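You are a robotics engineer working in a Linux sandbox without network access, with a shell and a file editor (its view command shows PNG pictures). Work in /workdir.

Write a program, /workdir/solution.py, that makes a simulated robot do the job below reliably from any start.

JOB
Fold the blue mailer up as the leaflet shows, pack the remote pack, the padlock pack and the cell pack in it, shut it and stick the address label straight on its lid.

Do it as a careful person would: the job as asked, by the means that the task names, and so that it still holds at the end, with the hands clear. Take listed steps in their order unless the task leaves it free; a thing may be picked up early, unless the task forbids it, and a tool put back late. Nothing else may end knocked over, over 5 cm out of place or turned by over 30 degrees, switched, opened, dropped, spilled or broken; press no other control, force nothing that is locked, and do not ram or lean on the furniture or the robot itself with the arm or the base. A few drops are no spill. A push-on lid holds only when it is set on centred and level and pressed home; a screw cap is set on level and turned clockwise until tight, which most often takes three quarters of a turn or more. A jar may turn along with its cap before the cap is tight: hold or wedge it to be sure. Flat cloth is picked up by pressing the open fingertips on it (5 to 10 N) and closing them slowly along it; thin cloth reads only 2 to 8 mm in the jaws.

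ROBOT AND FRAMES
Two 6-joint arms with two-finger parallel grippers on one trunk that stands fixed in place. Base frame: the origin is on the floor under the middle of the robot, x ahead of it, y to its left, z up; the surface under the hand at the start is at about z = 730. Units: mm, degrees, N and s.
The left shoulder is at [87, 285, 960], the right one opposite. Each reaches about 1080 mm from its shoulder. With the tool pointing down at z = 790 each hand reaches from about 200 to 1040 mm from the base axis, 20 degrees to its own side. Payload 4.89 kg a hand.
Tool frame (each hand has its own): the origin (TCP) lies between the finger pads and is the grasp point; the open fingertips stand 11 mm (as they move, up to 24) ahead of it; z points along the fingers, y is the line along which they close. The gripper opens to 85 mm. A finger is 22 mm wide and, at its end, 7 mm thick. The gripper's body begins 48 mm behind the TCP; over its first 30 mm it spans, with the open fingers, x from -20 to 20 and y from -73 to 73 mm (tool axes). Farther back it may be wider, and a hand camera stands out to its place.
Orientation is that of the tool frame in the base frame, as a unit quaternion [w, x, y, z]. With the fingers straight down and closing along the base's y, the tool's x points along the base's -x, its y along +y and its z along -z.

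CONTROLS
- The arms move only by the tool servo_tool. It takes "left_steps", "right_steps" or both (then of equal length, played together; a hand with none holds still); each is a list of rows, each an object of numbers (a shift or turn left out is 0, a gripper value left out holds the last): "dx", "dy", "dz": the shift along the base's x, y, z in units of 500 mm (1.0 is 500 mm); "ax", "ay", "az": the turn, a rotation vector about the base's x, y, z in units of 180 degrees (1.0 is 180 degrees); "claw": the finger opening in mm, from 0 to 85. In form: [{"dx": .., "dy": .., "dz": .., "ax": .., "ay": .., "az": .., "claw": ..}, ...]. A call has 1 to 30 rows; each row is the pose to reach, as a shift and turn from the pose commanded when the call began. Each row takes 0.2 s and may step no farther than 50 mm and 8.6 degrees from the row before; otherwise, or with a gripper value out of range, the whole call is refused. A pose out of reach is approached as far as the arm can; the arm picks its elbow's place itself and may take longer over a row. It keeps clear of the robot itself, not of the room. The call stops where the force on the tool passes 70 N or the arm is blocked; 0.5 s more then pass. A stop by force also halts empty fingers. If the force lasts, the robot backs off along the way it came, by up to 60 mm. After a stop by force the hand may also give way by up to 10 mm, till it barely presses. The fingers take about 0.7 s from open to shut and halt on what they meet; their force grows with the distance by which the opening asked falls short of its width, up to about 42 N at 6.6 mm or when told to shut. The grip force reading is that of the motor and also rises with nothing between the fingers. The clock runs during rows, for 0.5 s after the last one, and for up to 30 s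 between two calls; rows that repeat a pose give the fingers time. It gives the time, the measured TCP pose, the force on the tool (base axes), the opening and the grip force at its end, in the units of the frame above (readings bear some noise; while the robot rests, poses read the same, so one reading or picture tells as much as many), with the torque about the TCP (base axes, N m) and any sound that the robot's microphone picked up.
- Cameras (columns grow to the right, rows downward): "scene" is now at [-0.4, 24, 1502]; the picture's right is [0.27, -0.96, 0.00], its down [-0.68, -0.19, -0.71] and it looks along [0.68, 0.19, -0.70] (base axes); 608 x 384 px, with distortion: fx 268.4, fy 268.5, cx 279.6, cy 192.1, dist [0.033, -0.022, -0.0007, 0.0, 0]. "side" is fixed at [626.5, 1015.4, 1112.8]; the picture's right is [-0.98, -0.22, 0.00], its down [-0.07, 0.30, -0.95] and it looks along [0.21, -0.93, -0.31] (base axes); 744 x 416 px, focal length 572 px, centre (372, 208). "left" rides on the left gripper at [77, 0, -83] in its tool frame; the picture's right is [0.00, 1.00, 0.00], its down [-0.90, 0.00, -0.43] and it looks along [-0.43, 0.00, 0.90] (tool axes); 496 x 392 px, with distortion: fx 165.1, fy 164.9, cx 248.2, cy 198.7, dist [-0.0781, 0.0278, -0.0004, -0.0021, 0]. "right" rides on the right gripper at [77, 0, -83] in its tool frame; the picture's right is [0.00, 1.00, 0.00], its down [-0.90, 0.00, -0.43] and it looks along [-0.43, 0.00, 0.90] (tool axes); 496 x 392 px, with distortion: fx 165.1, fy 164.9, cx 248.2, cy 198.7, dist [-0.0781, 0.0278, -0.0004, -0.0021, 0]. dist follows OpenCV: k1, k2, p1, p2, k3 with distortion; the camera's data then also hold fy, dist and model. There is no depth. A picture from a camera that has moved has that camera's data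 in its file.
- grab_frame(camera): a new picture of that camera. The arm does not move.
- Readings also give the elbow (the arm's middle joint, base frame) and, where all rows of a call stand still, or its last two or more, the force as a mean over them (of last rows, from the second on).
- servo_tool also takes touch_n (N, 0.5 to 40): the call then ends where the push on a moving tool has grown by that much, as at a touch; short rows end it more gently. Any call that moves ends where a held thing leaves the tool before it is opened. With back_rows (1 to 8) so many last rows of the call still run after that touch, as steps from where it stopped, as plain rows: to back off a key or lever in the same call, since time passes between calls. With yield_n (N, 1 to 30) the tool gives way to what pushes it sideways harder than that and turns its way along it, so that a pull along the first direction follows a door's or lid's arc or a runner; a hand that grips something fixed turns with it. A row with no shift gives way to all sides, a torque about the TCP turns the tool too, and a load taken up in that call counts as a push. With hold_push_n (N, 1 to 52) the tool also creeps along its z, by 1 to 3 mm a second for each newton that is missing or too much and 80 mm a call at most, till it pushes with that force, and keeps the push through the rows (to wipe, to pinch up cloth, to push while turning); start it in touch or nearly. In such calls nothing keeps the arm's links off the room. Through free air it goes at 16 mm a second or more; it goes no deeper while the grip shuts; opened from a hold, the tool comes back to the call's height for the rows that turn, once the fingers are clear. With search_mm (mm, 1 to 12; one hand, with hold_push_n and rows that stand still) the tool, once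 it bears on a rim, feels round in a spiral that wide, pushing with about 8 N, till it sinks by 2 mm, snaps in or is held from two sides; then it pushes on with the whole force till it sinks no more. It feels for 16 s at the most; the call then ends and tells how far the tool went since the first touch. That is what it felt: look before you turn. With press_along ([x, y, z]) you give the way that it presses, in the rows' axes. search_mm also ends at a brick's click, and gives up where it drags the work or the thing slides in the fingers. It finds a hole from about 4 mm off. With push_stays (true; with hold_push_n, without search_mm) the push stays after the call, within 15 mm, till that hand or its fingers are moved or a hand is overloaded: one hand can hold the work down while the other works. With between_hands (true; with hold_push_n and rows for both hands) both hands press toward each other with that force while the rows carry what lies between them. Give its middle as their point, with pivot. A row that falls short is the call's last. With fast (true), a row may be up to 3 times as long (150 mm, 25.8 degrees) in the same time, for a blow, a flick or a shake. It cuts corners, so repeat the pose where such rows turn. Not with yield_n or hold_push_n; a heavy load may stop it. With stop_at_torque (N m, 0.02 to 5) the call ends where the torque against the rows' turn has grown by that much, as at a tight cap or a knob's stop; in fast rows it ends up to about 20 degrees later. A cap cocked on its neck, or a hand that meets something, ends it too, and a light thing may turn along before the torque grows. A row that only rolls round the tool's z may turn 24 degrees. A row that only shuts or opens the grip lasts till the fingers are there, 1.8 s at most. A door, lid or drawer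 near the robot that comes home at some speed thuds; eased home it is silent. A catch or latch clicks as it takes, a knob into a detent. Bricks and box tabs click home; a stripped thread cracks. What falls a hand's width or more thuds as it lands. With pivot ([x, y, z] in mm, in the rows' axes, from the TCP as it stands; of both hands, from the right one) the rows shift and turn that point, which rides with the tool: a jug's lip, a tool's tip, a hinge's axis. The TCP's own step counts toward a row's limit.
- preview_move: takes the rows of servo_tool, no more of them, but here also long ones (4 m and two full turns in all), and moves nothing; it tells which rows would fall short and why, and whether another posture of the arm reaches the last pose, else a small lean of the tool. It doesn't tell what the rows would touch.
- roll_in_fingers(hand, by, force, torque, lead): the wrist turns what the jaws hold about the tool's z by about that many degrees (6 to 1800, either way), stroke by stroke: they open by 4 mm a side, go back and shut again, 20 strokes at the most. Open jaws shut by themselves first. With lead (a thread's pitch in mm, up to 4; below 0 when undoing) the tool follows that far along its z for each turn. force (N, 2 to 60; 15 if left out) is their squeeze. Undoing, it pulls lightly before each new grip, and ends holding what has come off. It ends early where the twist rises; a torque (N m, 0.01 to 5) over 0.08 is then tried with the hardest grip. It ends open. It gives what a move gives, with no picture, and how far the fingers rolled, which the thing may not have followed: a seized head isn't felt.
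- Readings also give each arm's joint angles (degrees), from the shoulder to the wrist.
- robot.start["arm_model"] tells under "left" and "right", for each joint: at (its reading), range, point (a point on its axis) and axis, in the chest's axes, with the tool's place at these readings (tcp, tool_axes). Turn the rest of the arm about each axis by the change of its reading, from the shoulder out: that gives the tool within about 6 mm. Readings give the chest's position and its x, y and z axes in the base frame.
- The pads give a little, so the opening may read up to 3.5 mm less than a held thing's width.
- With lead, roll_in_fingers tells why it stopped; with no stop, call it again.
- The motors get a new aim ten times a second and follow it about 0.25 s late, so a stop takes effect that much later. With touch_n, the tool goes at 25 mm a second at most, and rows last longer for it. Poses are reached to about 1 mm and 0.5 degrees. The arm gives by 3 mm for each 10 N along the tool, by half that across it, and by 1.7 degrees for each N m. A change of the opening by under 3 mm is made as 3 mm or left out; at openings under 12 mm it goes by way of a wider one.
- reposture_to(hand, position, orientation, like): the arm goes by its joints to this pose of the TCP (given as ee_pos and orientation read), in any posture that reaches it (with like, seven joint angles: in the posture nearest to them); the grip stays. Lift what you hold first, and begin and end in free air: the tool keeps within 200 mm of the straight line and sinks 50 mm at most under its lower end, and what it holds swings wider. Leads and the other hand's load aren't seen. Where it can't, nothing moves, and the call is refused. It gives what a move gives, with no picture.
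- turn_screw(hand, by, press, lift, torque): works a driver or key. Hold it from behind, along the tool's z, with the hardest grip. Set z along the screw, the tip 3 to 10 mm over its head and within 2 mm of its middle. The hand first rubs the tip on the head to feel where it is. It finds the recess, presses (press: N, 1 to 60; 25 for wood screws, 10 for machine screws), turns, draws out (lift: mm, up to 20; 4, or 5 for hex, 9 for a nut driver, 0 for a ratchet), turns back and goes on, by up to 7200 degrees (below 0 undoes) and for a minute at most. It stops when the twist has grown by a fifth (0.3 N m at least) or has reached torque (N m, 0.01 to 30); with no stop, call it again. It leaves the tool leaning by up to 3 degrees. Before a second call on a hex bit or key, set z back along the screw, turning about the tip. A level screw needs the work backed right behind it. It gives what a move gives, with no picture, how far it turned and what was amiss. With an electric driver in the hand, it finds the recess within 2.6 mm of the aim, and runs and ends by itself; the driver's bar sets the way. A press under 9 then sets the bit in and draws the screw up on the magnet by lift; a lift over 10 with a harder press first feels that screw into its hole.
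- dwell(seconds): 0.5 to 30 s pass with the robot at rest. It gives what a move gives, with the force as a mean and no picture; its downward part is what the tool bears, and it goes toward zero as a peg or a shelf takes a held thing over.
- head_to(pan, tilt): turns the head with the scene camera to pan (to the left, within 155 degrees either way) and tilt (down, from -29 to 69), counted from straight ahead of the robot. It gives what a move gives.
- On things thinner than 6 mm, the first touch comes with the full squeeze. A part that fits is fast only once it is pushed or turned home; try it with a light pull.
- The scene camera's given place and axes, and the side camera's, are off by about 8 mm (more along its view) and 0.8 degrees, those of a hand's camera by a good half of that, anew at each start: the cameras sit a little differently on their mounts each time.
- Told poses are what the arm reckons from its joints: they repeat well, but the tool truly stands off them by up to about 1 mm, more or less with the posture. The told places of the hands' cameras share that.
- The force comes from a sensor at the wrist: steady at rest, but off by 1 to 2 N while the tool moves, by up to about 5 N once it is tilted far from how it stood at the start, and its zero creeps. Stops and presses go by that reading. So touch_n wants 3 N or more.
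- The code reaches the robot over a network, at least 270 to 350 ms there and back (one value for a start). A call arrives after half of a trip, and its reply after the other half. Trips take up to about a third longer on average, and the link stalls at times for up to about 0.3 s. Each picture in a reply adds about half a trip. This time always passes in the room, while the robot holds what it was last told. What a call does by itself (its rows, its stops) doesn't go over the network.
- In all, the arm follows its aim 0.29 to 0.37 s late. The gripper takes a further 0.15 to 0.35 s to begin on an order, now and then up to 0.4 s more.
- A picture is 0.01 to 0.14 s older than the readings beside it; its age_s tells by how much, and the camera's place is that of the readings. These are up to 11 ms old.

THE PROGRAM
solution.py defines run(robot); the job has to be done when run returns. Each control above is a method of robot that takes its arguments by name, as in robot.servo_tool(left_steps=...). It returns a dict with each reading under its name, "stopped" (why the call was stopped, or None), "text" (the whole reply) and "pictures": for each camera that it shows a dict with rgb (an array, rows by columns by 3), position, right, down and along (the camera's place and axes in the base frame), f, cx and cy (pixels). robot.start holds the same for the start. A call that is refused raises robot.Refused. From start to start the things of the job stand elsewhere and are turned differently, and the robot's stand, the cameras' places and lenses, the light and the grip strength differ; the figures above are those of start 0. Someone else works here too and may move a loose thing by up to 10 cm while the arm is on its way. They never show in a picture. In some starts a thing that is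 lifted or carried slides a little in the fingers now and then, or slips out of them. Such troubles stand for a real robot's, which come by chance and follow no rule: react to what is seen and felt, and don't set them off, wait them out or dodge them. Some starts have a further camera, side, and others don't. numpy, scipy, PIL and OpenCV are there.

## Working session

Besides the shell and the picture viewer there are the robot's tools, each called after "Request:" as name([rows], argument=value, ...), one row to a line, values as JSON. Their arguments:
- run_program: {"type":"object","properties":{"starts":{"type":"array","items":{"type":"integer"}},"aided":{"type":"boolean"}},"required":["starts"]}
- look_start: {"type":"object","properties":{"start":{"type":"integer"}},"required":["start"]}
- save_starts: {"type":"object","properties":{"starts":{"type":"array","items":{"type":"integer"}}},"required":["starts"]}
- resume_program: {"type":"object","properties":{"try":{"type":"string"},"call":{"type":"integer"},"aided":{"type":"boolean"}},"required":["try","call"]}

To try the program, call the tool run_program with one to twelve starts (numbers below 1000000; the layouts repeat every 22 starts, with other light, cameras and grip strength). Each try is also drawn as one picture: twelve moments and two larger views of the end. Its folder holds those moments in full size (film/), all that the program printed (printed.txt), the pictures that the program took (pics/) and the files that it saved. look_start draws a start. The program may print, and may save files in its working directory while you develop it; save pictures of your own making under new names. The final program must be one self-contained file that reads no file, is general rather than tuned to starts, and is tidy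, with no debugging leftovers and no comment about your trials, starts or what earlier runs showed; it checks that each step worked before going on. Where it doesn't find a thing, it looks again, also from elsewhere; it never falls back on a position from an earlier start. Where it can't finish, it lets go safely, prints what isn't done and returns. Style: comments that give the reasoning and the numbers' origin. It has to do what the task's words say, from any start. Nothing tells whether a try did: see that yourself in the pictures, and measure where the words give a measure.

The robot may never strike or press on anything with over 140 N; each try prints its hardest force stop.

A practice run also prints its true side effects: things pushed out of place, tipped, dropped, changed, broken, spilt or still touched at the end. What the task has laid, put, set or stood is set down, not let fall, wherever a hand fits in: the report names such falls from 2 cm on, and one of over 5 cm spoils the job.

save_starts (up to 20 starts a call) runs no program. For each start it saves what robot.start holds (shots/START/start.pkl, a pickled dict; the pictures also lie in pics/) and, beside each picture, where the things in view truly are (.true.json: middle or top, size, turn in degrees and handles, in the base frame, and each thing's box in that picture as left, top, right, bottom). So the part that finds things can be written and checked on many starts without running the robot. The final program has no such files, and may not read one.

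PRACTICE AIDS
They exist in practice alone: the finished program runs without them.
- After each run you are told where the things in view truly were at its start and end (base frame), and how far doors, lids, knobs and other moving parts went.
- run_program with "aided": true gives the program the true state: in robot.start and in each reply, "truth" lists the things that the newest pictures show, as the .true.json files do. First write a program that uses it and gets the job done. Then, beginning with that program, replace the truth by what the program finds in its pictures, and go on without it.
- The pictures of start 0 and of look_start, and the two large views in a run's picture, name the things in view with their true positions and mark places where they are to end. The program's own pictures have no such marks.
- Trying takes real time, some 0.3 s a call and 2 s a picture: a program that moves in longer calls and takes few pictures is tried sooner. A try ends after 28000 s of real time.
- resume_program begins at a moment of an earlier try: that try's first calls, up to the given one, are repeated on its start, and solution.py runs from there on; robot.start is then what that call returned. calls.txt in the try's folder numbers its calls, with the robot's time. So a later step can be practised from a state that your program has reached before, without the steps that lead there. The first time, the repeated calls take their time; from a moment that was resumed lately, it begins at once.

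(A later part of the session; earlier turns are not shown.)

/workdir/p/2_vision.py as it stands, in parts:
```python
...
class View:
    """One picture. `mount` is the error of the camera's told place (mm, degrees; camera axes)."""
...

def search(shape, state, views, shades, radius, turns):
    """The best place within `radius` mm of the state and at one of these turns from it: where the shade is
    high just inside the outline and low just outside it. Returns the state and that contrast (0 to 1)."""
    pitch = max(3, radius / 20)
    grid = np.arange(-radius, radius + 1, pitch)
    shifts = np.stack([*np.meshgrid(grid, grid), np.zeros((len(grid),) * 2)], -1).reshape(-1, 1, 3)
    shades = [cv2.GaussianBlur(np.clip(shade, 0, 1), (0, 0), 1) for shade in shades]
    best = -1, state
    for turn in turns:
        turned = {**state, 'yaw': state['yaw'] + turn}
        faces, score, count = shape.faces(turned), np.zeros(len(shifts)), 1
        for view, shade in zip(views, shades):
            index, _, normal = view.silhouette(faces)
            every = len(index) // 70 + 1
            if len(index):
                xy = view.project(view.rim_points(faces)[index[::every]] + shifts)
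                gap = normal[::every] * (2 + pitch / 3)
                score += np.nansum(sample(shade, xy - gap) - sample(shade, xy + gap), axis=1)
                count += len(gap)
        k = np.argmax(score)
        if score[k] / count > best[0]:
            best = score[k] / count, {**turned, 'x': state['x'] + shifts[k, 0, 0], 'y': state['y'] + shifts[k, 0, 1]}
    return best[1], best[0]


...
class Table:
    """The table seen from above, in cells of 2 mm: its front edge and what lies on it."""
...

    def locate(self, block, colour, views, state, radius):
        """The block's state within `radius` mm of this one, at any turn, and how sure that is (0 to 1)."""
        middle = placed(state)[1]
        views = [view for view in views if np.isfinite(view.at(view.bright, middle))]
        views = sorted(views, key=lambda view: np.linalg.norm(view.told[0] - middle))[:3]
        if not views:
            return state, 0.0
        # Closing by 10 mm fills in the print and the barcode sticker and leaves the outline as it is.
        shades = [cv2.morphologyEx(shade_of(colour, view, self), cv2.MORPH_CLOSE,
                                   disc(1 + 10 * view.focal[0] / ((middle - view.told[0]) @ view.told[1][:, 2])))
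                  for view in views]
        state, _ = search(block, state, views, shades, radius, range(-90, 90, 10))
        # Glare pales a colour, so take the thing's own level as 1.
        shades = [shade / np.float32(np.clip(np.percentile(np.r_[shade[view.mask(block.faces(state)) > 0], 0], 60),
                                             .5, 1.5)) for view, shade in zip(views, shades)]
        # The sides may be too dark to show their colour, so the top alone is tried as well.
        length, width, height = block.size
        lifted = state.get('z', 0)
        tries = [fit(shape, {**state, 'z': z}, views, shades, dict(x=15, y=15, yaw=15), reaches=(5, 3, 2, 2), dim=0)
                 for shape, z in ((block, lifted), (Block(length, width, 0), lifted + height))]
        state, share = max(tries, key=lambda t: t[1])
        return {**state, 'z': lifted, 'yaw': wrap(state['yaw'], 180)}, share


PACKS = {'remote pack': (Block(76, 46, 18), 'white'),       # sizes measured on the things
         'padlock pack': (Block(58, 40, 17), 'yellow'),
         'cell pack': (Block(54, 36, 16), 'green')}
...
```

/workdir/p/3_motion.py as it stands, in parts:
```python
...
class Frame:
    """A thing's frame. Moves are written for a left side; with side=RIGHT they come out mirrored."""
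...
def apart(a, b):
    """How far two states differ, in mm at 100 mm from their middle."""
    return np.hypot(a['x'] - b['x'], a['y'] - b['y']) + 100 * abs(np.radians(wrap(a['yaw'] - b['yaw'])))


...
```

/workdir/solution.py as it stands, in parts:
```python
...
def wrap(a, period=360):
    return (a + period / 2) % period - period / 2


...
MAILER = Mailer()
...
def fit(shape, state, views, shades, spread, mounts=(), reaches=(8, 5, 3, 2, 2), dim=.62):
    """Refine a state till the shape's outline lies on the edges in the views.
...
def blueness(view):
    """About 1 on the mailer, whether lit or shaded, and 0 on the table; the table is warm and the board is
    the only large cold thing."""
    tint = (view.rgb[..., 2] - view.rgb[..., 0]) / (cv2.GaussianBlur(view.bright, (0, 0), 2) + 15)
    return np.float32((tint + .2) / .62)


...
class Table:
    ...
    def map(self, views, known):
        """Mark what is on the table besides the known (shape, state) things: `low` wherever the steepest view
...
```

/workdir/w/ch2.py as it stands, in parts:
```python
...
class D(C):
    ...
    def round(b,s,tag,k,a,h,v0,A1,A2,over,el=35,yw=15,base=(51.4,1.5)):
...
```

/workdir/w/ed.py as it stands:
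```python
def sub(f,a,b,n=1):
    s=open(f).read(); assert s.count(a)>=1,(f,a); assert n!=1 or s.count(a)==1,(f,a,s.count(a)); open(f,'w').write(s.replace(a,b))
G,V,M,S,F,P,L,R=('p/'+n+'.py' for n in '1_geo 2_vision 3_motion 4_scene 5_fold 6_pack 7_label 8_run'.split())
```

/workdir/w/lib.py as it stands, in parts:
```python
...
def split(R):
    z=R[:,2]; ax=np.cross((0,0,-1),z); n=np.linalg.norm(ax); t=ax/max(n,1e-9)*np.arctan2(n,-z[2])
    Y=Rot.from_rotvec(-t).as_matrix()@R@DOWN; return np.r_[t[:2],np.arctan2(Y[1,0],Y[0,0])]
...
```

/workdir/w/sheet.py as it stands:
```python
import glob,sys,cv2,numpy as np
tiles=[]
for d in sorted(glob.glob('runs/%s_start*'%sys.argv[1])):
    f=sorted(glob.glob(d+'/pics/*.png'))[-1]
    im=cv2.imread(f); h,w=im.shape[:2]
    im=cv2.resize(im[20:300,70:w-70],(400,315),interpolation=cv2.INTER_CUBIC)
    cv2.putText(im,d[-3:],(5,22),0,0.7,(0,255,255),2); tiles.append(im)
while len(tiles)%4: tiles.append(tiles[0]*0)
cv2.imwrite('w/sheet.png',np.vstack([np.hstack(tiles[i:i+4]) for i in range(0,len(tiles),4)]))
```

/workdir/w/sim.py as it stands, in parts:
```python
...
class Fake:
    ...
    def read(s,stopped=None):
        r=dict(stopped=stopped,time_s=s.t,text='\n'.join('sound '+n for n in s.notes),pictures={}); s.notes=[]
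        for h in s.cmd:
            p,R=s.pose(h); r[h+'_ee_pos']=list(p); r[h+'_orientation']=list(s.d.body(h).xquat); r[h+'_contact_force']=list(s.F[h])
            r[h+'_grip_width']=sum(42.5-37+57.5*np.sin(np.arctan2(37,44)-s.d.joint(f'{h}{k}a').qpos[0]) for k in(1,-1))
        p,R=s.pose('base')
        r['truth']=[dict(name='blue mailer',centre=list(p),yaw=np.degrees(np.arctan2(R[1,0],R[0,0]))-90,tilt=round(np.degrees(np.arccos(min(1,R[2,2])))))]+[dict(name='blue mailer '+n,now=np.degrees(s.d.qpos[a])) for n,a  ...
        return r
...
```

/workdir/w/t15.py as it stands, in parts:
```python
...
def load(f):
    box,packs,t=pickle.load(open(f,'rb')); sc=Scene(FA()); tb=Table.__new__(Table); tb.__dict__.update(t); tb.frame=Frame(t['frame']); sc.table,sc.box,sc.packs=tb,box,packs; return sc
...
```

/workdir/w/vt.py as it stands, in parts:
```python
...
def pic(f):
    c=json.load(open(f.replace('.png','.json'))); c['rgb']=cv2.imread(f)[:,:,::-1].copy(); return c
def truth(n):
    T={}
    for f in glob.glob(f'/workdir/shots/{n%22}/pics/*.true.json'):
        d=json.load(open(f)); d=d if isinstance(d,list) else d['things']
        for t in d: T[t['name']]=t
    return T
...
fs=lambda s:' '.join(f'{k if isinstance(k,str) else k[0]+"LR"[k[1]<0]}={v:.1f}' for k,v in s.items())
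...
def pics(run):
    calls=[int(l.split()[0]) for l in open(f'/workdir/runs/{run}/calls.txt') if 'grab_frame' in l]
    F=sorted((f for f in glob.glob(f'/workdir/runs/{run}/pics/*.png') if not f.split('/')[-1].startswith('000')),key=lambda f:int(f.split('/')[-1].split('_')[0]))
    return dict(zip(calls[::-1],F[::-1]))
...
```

View /workdir/w/m.jpg

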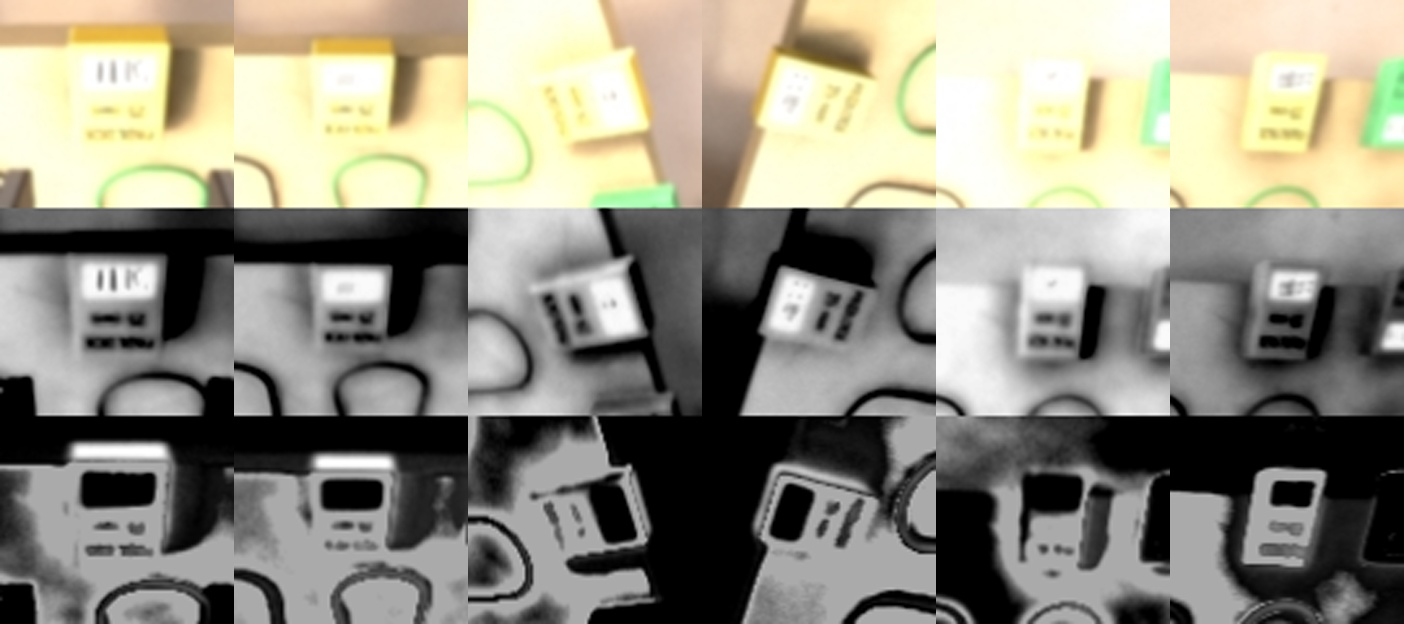

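```bash
cd /workdir && python3 - <<'E'
exec(open('w/ed.py').read())
sub(V,'''    def locate(self, block, colour, views, state, radius):
        """The block's state within `radius` mm of this one, at any turn, and how sure that is (0 to 1)."""''','''    def locate(self, block, colour, views, state, radius, turns=range(-90, 90, 10)):
        """The block's state within `radius` mm and these turns of this one, and how sure that is (0 to 1)."""''')
sub(V,"radius, range(-90, 90, 10))\n        # Glare","radius, turns)\n        # Glare")
E
cat > w/t36.py <<'E'
exec(open('/workdir/w/vt.py').read())
run='083_start194'; M,t=pickle.load(open('/workdir/w/tb194.pk','rb')); tb=Table.__new__(Table); tb.__dict__.update(t); tb.frame=Frame(t['frame']); P=pics(run)
B=PACKS['padlock pack'][0]; rng=np.random.default_rng(0)
for n in (320,323,326,329,334,338,344,347,350,353):
    v=View('right',pic(P[n]),M['right']); o=f'{n} {v.told[0].round()} true:'
    for d in ((0,0,0),(2,-1,1),(-2,2,-2)):
        st=dict(x=617+d[0],y=-140+d[1],yaw=d[2]); got,sure=tb.locate(B,'yellow',[v],st,3,(0,)); o+=f' {sure:.2f}/{apart(got,st):.0f}'
    W=[]
    for k in range(30):
        a=rng.uniform(0,6.3); r=rng.uniform(20,100); st=dict(x=617+abs(r*np.cos(a)),y=-140+r*np.sin(a),yaw=rng.choice([0,0,90,30]))
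        got,sure=tb.locate(B,'yellow',[v],st,3,(0,))
        if apart(got,st)<12: W.append(sure)
    print(o,'| wrong places, best:',np.round(sorted(W)[::-1][:3],2))
E
python3 w/t36.py
```

```text
320 [ 510. -139.  890.] true: 0.44/9 0.44/12 0.42/10 | wrong places, best: [0.21 0.2  0.09]
323 [ 482. -139.  922.] true: 0.45/12 0.45/15 0.45/9 | wrong places, best: [0. 0. 0.]
326 [ 529. -212.  940.] true: 0.25/1 0.24/3 0.26/6 | wrong places, best: [0.36 0.16 0.14]
329 [529. -66. 939.] true: 0.49/8 0.50/12 0.49/9 | wrong places, best: [0.26 0.   0.  ]
334 [ 642. -220. 1054.] true: 0.00/4 0.00/22 0.00/4 | wrong places, best: [0.25 0.22 0.21]
338 [ 643. -300. 1054.] true: 0.73/2 0.73/6 0.73/4 | wrong places, best: [0. 0. 0.]
344 [485.  38. 922.] true: 0.51/20 0.51/20 0.50/15 | wrong places, best: [0.27 0.18 0.  ]
347 [532. -35. 940.] true: 0.48/5 0.48/8 0.49/3 | wrong places, best: [0.37 0.15 0.09]
350 [533. 110. 940.] true: 0.00/0 0.00/0 0.00/0 | wrong places, best: [0. 0. 0.]
353 [ 792.  -56. 1030.] true: 0.00/0 0.00/0 0.00/0 | wrong places, best: [0. 0. 0.]
```

```bash
cd /workdir && python3 - <<'E'
exec(open('w/ed.py').read())
sub(V,'''    def locate(self, block, colour, views, state, radius, turns=range(-90, 90, 10)):
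        """The block's state within `radius` mm and these turns of this one, and how sure that is (0 to 1)."""''','''    def locate(self, block, colour, views, state, radius):
        """The block's state within `radius` mm of this one, at any turn, and how sure that is (0 to 1)."""''')
sub(V,"radius, turns)\n        # Glare","radius, range(-90, 90, 10))\n        # Glare")
E
cat p/[0-9]*.py | cmp - w/final_v7.py && echo reverted
cat > w/t37.py <<'E'
exec(open('/workdir/w/vt.py').read())
from multiprocessing import Pool
M,t=pickle.load(open('/workdir/w/tb194.pk','rb')); tb=Table.__new__(Table); tb.__dict__.update(t); tb.frame=Frame(t['frame'])
def st(t,k=90): return dict(x=t['centre'][0],y=t['centre'][1],yaw=wrap(t['yaw']+k,180))
def one(d):
    n=int(d.split('start')[1]); T=truth(n); m=np.zeros(6); v=View('scene',pic(d+'/pics/000_scene.png'),m)
    _,sh=fit(MAILER,st(T['blue mailer']),[v],[blueness(v)],{},[m],reaches=(8,5,3,2,2)); out=[]
    for name in PACKS:
        if name not in T: continue
        s=st(T[name],0); g,sure=tb.locate(*PACKS[name],[v],{**s,'x':s['x']+7,'y':s['y']-7},24)
        out.append((n,name,sh,sure,g['x']-s['x'],g['y']-s['y'],wrap(g['yaw']-s['yaw'],180),s['x']))
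    return out
D=sorted(sum((glob.glob(f'/workdir/runs/{r}_start*') for r in('047','054','060','064','070','075','083')),[]))
with Pool(2) as p: R=sum(p.map(one,D),[])
print('blank share',np.percentile([r[2] for r in R],[5,25,50]))
for name in PACKS:
    A=np.array([r[3:] for r in R if r[1]==name]); ok=A[:,0]>.55; E=A[ok]
    print(name,len(A),'sure',ok.sum(),'mean',E[:,1:4].mean(0),'abs50',np.median(np.abs(E[:,1:4]),0),'abs90',np.percentile(np.abs(E[:,1:4]),90,0),'max',np.abs(E[:,1:4]).max(0))
E
timeout 500 python3 w/t37.py; sed -n '/^class Grasp/,/^class Packing/p' solution.py | head -34
```

```text
reverted
blank share [0.88 0.96 0.97]
remote pack 84 sure 84 mean [ 1.8  -0.1  -6.66] abs50 [ 1.69  1.44 89.11] abs90 [ 4.63  3.12 89.93] max [11.5   6.5  89.99]
padlock pack 84 sure 71 mean [ 1.16  0.42 12.08] abs50 [ 2.96  1.36 87.45] abs90 [ 6.06  4.47 89.74] max [14.53  8.94 89.92]
cell pack 84 sure 72 mean [ 2.65 -0.4   2.51] abs50 [ 3.65  1.2  83.19] abs90 [ 6.36  3.49 89.71] max [12.08  5.63 89.99]
class Grasp:
    """A way to hold a pack: the hand is turned against its length by a multiple of 90 degrees and tilted
    about the closing line, which keeps the pads flat on its sides. With a skew, the hand comes down turned
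    by that much more, and the shutting fingers turn the light pack square to them."""

    def __init__(self, name, hand, turn, tilt, skew=0):
        self.name, self.hand, self.turn, self.tilt, self.skew = name, hand, turn, tilt, skew
        self.width = PACKS[name][0].size[turn % 180 == 0]
        self.span = (self.width + 22 * sind(abs(skew))) / cosd(skew)    # what the 22 mm wide fingers have to pass
        self.open, self.shut = min(self.span + 14, 85), self.width - 2.5    # the lightest grip that the jaws have

    def pose(self, state, opening, lift=0, back=0):
        """With the fingers' lowest corner 4 mm over the pack's foot; `back` withdraws along the fingers."""
        return Frame(state).tip((0, 0, 4 + 11 * sind(self.tilt) + lift), rz(self.turn) @ ry(-self.tilt) @ DOWN, opening,
                                (0, 0, back))

    def squared(self, state):
        return {**state, 'yaw': state['yaw'] + self.skew}

    def suits(self, state):
        """Whether the jaws open wide enough, and the camera stays more or less on the robot's side."""
        return self.span < 78 and abs(wrap(state['yaw'] + self.turn + self.skew)) <= 110

    def facing(self, state):
        """A pack lies the same when turned half round: the one of the two states that turns the hand less."""
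        return {**state, 'yaw': wrap(state['yaw'] + self.turn, 180) - self.turn}

    def approach(self, state):
        return [self.pose(state, self.open, 25, 45), self.pose(state, self.open, 25), self.pose(state, self.open)]


class Packing:
```

```bash
cd /workdir && ls runs/083_start194/film; cat > w/t38.py <<'E'
exec(open('/workdir/w/vt.py').read())
from multiprocessing import Pool
M,t=pickle.load(open('/workdir/w/tb194.pk','rb')); tb=Table.__new__(Table); tb.__dict__.update(t); tb.frame=Frame(t['frame'])
def st(t,k=90): return dict(x=t['centre'][0],y=t['centre'][1],yaw=wrap(t['yaw']+k,180))
def cal(d):
    n=int(d.split('start')[1]); T=truth(n); m=np.zeros(6); c=pic(d+'/pics/000_scene.png'); v=View('scene',c,m)
    fit(MAILER,st(T['blue mailer']),[v],[blueness(v)],{},[m],reaches=(8,5,3,2,2)); return c,m
d='/workdir/runs/083_start194'; c,m=cal(d)
for f in sorted(glob.glob(d+'/film/*'))[-3:]:
    v=View('scene',{**c,'rgb':cv2.imread(f)[:,:,::-1].copy()},m)
    for r in (24,120):
        g,sure=tb.locate(*PACKS['padlock pack'],[v],dict(x=617,y=-140,yaw=0),r); print(f[-11:],r,fs(g),round(sure,2))
def one(d):     # the last picture of a finished try: no pack lies on the table
    if 'labelled' not in open(d+'/printed.txt').read(): return []
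    c,m=cal(d); v=View('scene',{**c,'rgb':cv2.imread(sorted(glob.glob(d+'/film/*'))[-1])[:,:,::-1].copy()},m); rng=np.random.default_rng(int(d[-3:])); out=[]
    for k,name in enumerate(PACKS):
        for _ in range(3):
            s=dict(x=rng.uniform(610,1000),y=rng.uniform(-300,60),yaw=0)
            out.append((k,*[tb.locate(*PACKS[name],[v],s,r)[1] for r in(24,120)]))
    return out
D=sorted(sum((glob.glob(f'/workdir/runs/{r}_start*') for r in('064','070','075','083')),[]))
with Pool(2) as p: R=np.array(sum(p.map(one,D),[]))
for k,name in enumerate(PACKS):
    A=R[R[:,0]==k]; print(name,len(A),'false >.55:',(A[:,1:]>.55).sum(0),'>.7:',(A[:,1:]>.7).sum(0),'max',A[:,1:].max(0))
E
timeout 550 python3 w/t38.py
```

```text
00_0s.png
01_40s.png
02_74s.png
03_111s.png
04_163s.png
05_237s.png
06_334s.png
07_466s.png
08_642s.png
09_754s.png
10_888s.png
11_1006s.png
09_754s.png 24 x=611.0 y=-164.0 yaw=50.0 z=0.0 0.0
09_754s.png 120 x=585.3 y=-189.3 yaw=-2.4 z=0.0 0.96
10_888s.png 24 x=611.0 y=-164.0 yaw=50.0 z=0.0 0.0
10_888s.png 120 x=585.3 y=-188.8 yaw=-1.3 z=0.0 0.96
1_1006s.png 24 x=611.0 y=-164.0 yaw=50.0 z=0.0 0.0
1_1006s.png 120 x=586.0 y=-189.4 yaw=-1.4 z=0.0 1.0
remote pack 129 false >.55: [0 5] >.7: [0 1] max [0.53 0.82]
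padlock pack 129 false >.55: [0 0] >.7: [0 0] max [0.   0.41]
cell pack 129 false >.55: [0 0] >.7: [0 0] max [0.15 0.39]
```

```bash
cd /workdir; cmp solution.py w/final_v7.py && echo same; wc -l solution.py p/*; python3 w/sheet.py 083; ls
```

```text
same
  1947 solution.py
   174 p/1_geo.py
   338 p/2_vision.py
   187 p/3_motion.py
   135 p/4_scene.py
   545 p/5_fold.py
   384 p/6_pack.py
   148 p/7_label.py
    36 p/8_run.py
  3894 total
__pycache__
p
pics
runs
shots
solution.py
start0
w
```

View /workdir/w/sheet.png

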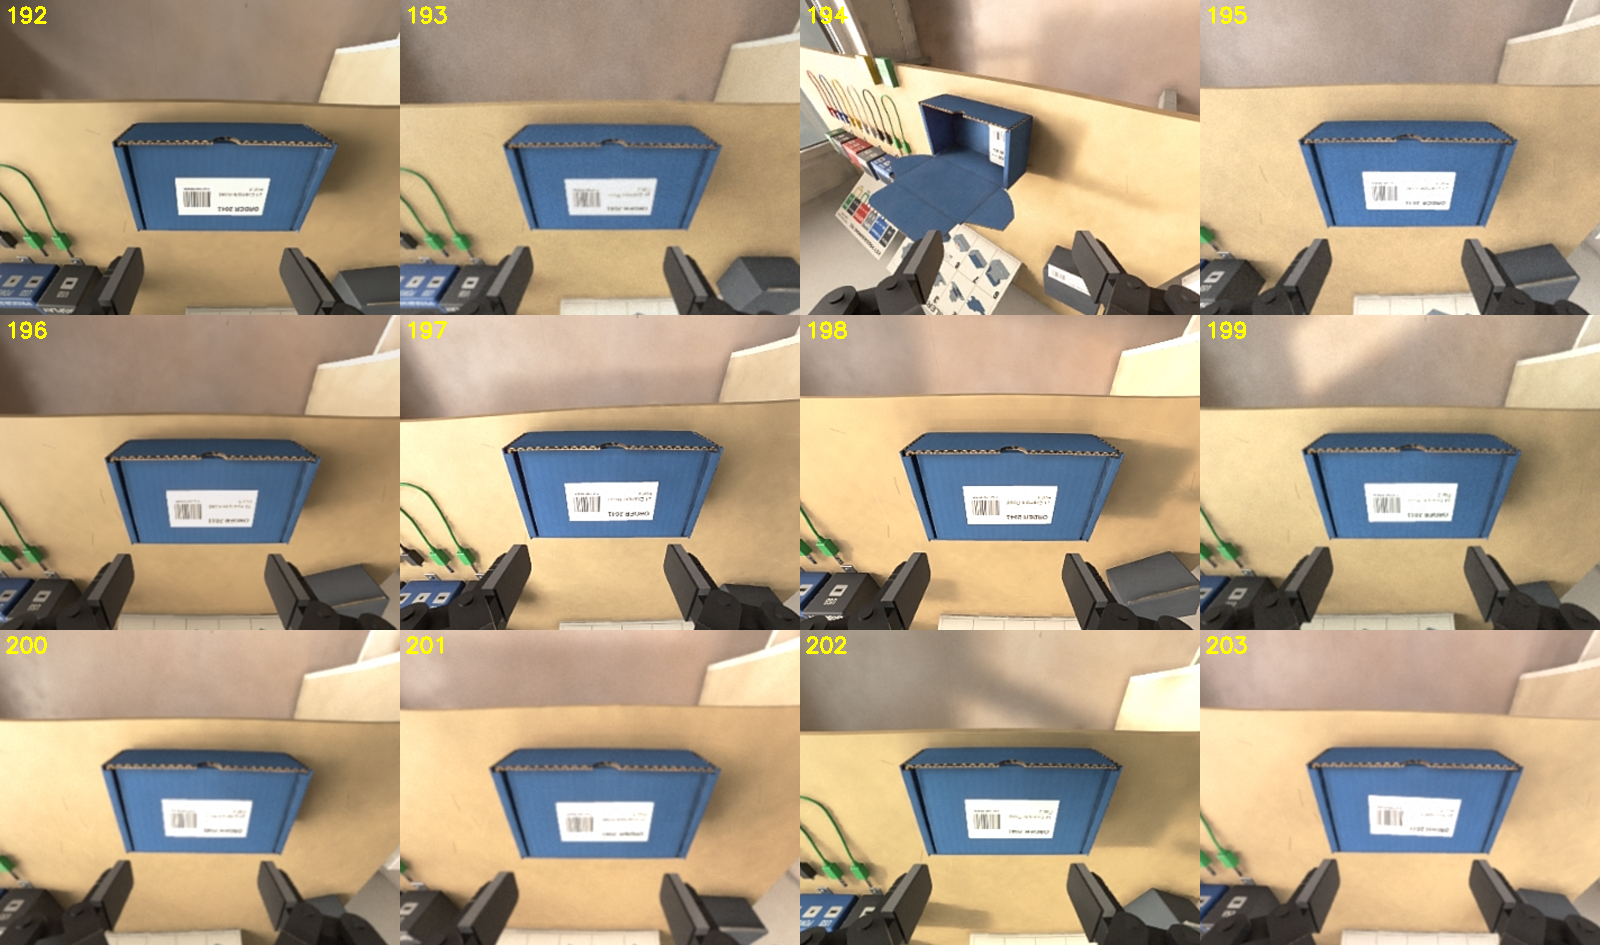

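```bash
cd /workdir; cat p/4_scene.py; cat p/8_run.py
```

```text
# ---------------------------------------------------------------- the scene

REST = {LEFT: ROOM.tip((620, 480, 260), DOWN, 85), RIGHT: ROOM.tip((580, -450, 260), DOWN, 85)}


def standby(frame, rise=0):
    """A hand's place beside and above the mailer, with all of it in view. It is well in front of the front wall:
    seen edge-on, that wall's brown cut edge would pass for the outline."""
    return frame.tip((-55 - rise / 3, 185 + rise / 2, 205 + rise), rx(-35) @ ry(-20) @ DOWN, 85)


def in_front(frame, rise=0):
    """A closer view of the shut mailer, square to its front and its lid."""
    return frame.tip((-10, 10, 145 + rise), ry(-12) @ DOWN, 85)


class Scene:
    """What is known of the table and the things on it, and the looks that keep it up to date."""

    def __init__(self, arms):
        self.arms = arms
        self.table = self.box = self.home = None    # home: where the mailer is worked on
        self.packs = {}                             # the states of those that lie on the table

    def frame(self, side=LEFT):
        return Frame(self.box, side)

    def view_from(self, hand, pose):
        self.arms.move(hand, pose)
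        return self.arms.view(hand)

    def survey(self):
        """Find the blank, the table's edge, the packs and all else that lies about."""
        arms = self.arms
        arms.move(RIGHT, REST[RIGHT])
        self.find_blank()
        # Seen with the hand turned three ways, the blank tells how each camera sits on its mount.
        blank = Frame({**self.box, 'yaw': 0})
        left = [self.view_from(LEFT, blank.tip((*(45 * heading(turn) + (30, 0)), height), rz(turn) @ DOWN, 85))
                for turn, height in ((-70, 230), (0, 160), (70, 230))]
        far_left = self.view_from(LEFT, ROOM.tip((780, 450, 260), ry(-15) @ DOWN, 85))
        arms.move(LEFT, REST[LEFT])
        right = [self.view_from(RIGHT, ROOM.tip(place, rx(12) @ rz(turn) @ DOWN, 85))
                 for place, turn in (((760, 40, 220), 70), ((780, 20, 200), 0), ((760, 40, 220), -70))]
        views, free = left + right, dict(x=20, y=20, yaw=10)
        shades = [blueness(view) for view in views]
        self.box, _ = fit(MAILER, self.box, views, shades, free, reaches=(12, 8))
        self.box, share = fit(MAILER, self.box, views, shades, free, [arms.mounts['left'], arms.mounts['right']],
                              reaches=(8, 5, 4, 3, 2, 2))
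        if share < .7:
            raise Trouble('the pictures of the blank disagree')
        views += [far_left] + self.views_of_packs()
        self.table = Table(views, self.box)
        for name in PACKS:
            self.find_pack(name, views)
        self.table.map(views, [(MAILER, self.box)] + [(PACKS[name][0], state) for name, state in self.packs.items()])

    def find_blank(self):
        arms = self.arms
        pictures = arms.robot.start['pictures']
        views = [View(camera, pictures[camera], arms.mounts[camera]) for camera in ('scene', 'left')]
        for x, y in ((760, 230), (760, 230), (760, 0), (760, 430)):      # what both hands reach, then beside it
            views = views or [self.view_from(LEFT, ROOM.tip((x - 60, y, 300), DOWN, 85))]
            state, contrast = search(MAILER, dict(x=x, y=y, yaw=0), views, [blueness(view) for view in views], 200,
                                     range(-48, 49, 6))
            if contrast > .45 and (self.box is None or len(views) == 1):
                self.box = state
                return
            views = None
        raise Trouble('the blue mailer was not found')

    def views_of_packs(self, shift=0):
        """The right hand's views of the far and the near part of the table beside the mailer."""
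        return [self.view_from(RIGHT, ROOM.tip((x, y + shift, 230), lean @ DOWN, 85))
                for x, y, lean in ((890, -40, ry(-15) @ rx(10)), (720, -220, np.eye(3)))]

    def find_pack(self, name, views=None):
        """Search the whole table for a pack, in these views or new ones, then from elsewhere."""
        for shift in (0, -80, 40):
            state, sure = self.table.find(*PACKS[name], views or self.views_of_packs(shift))
            if sure > .5:
                self.packs[name] = state
                return
            views = None
        raise Trouble(f'the {name} was not found')

    def let_go(self):
        """Open each hand a little, draw it back along its fingers and lead it out sideways to its rest."""
        arms = self.arms
        for hand in NAME:
            p, R = arms.measured(hand)
            opening = max(arms.aim[hand][2], min(arms.width(hand) + 20, 85))
            way = [(p - 70 * R[:, 2], R, opening)] if p[2] < TABLE + 200 else []
            if self.box and way:
                frame = self.frame(hand)
                _, v, w = frame.local(way[0][0])
                way.append((way[0][0] + frame.R @ (0, hand * max(200 - v, 0), max(170 - w, 0)), R, opening))
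            arms.resync([hand])
            for pose in [(p, R, opening)] + way + [REST[hand]]:
                with suppress(Trouble, arms.robot.Refused):     # each later leg is still worth trying
                    arms.move(hand, pose, step=25, wait=2)

    def look(self, hand, *loose, station=standby):
        """Measure the mailer's place and the angles of the creases named. Returns the view."""
        rise = 0
        for _ in range(5):
            view = self.view_from(hand, station(self.frame(hand), rise))
            shade = blueness(view)
            # Someone may have moved it, and a wrong place still fits in part: so always search as well.
            found, _ = search(MAILER, self.box, [view], [shade], 130 + rise, range(-36, 37, 6))
            guesses = [self.box] + ([found] if apart(found, self.box) > 6 else [])
            state, share = max((self.measure(guess, view, shade, loose) for guess in guesses), key=lambda t: t[1])
            if share < .4:
                rise = min(rise + 40, 120)
                continue
            moved, self.box = apart(state, self.box), state
            if moved < 40:      # else the hand goes to its new station and looks again
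                return view
        raise Trouble('the mailer does not look as it should')

    @staticmethod
    def measure(known, view, shade, loose):
        """The known state with the place and the loose creases as this view shows them, and how well that fits."""
        # The raised lid is a long lever: held rigid, two degrees in its creases would pull the place 5 mm off.
        spread = {**dict(x=10, y=10, yaw=5), **{k: 2 for k in ('back', 'lid') if k in known}, **dict.fromkeys(loose, 6)}
        state = known
        for reaches in ((8, 5, 3), (4, 3, 2, 2)):
            for crease in loose:
                angles = state[crease] + np.arange(-136, 137, 4)
                angles = angles[(angles > (-40 if crease == 'lid' else -5)) & (angles < 96)]
                state = gauge(state, view, shade, crease, angles)
            state, share = fit(MAILER, state, [view], [shade], spread, reaches=reaches)
        return {**known, **{k: state[k] for k in ('x', 'y', 'yaw', *loose)}}, share


# ---------------------------------------------------------------- the job

def plan(scene, folding, packing, labelling):
    return [('find the things', scene.survey),
            ('clear the work place', packing.make_room),
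            ('raise the back and front walls', folding.raise_ends),
            ('fold the right side', folding.fold_right),
            ('fold the left side', folding.fold_left),
            *[(f'pack the {name}', lambda name=name: packing.stow(name)) for name in PACKS],
            ('fold the tuck and the wings', folding.fold_flaps),
            ('shut the lid', folding.shut_lid),
            ('lay the label on the lid', labelling.lay),
            ('press the label down', labelling.press)]


def run(robot):
    scene = Scene(Arms(robot))
    folding = Folding(scene)
    steps = plan(scene, folding, Packing(scene, folding), Labelling(scene))
    for k, (what, step) in enumerate(steps):
        # Each step begins by looking at how things stand, so after a mishap it can simply be begun again.
        # The tries leave room for each of the three packs to slip twice.
        for _ in range(8):
            try:
                step()
                break
            except (Trouble, robot.Refused) as trouble:
                print(f'Could not {what}: {trouble}.')
                scene.let_go()
        else:
            print('Not done:', '; '.join(what for what, _ in steps[k:]))
            return
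    scene.let_go()
    print('The mailer is folded, packed, shut and labelled.')
```

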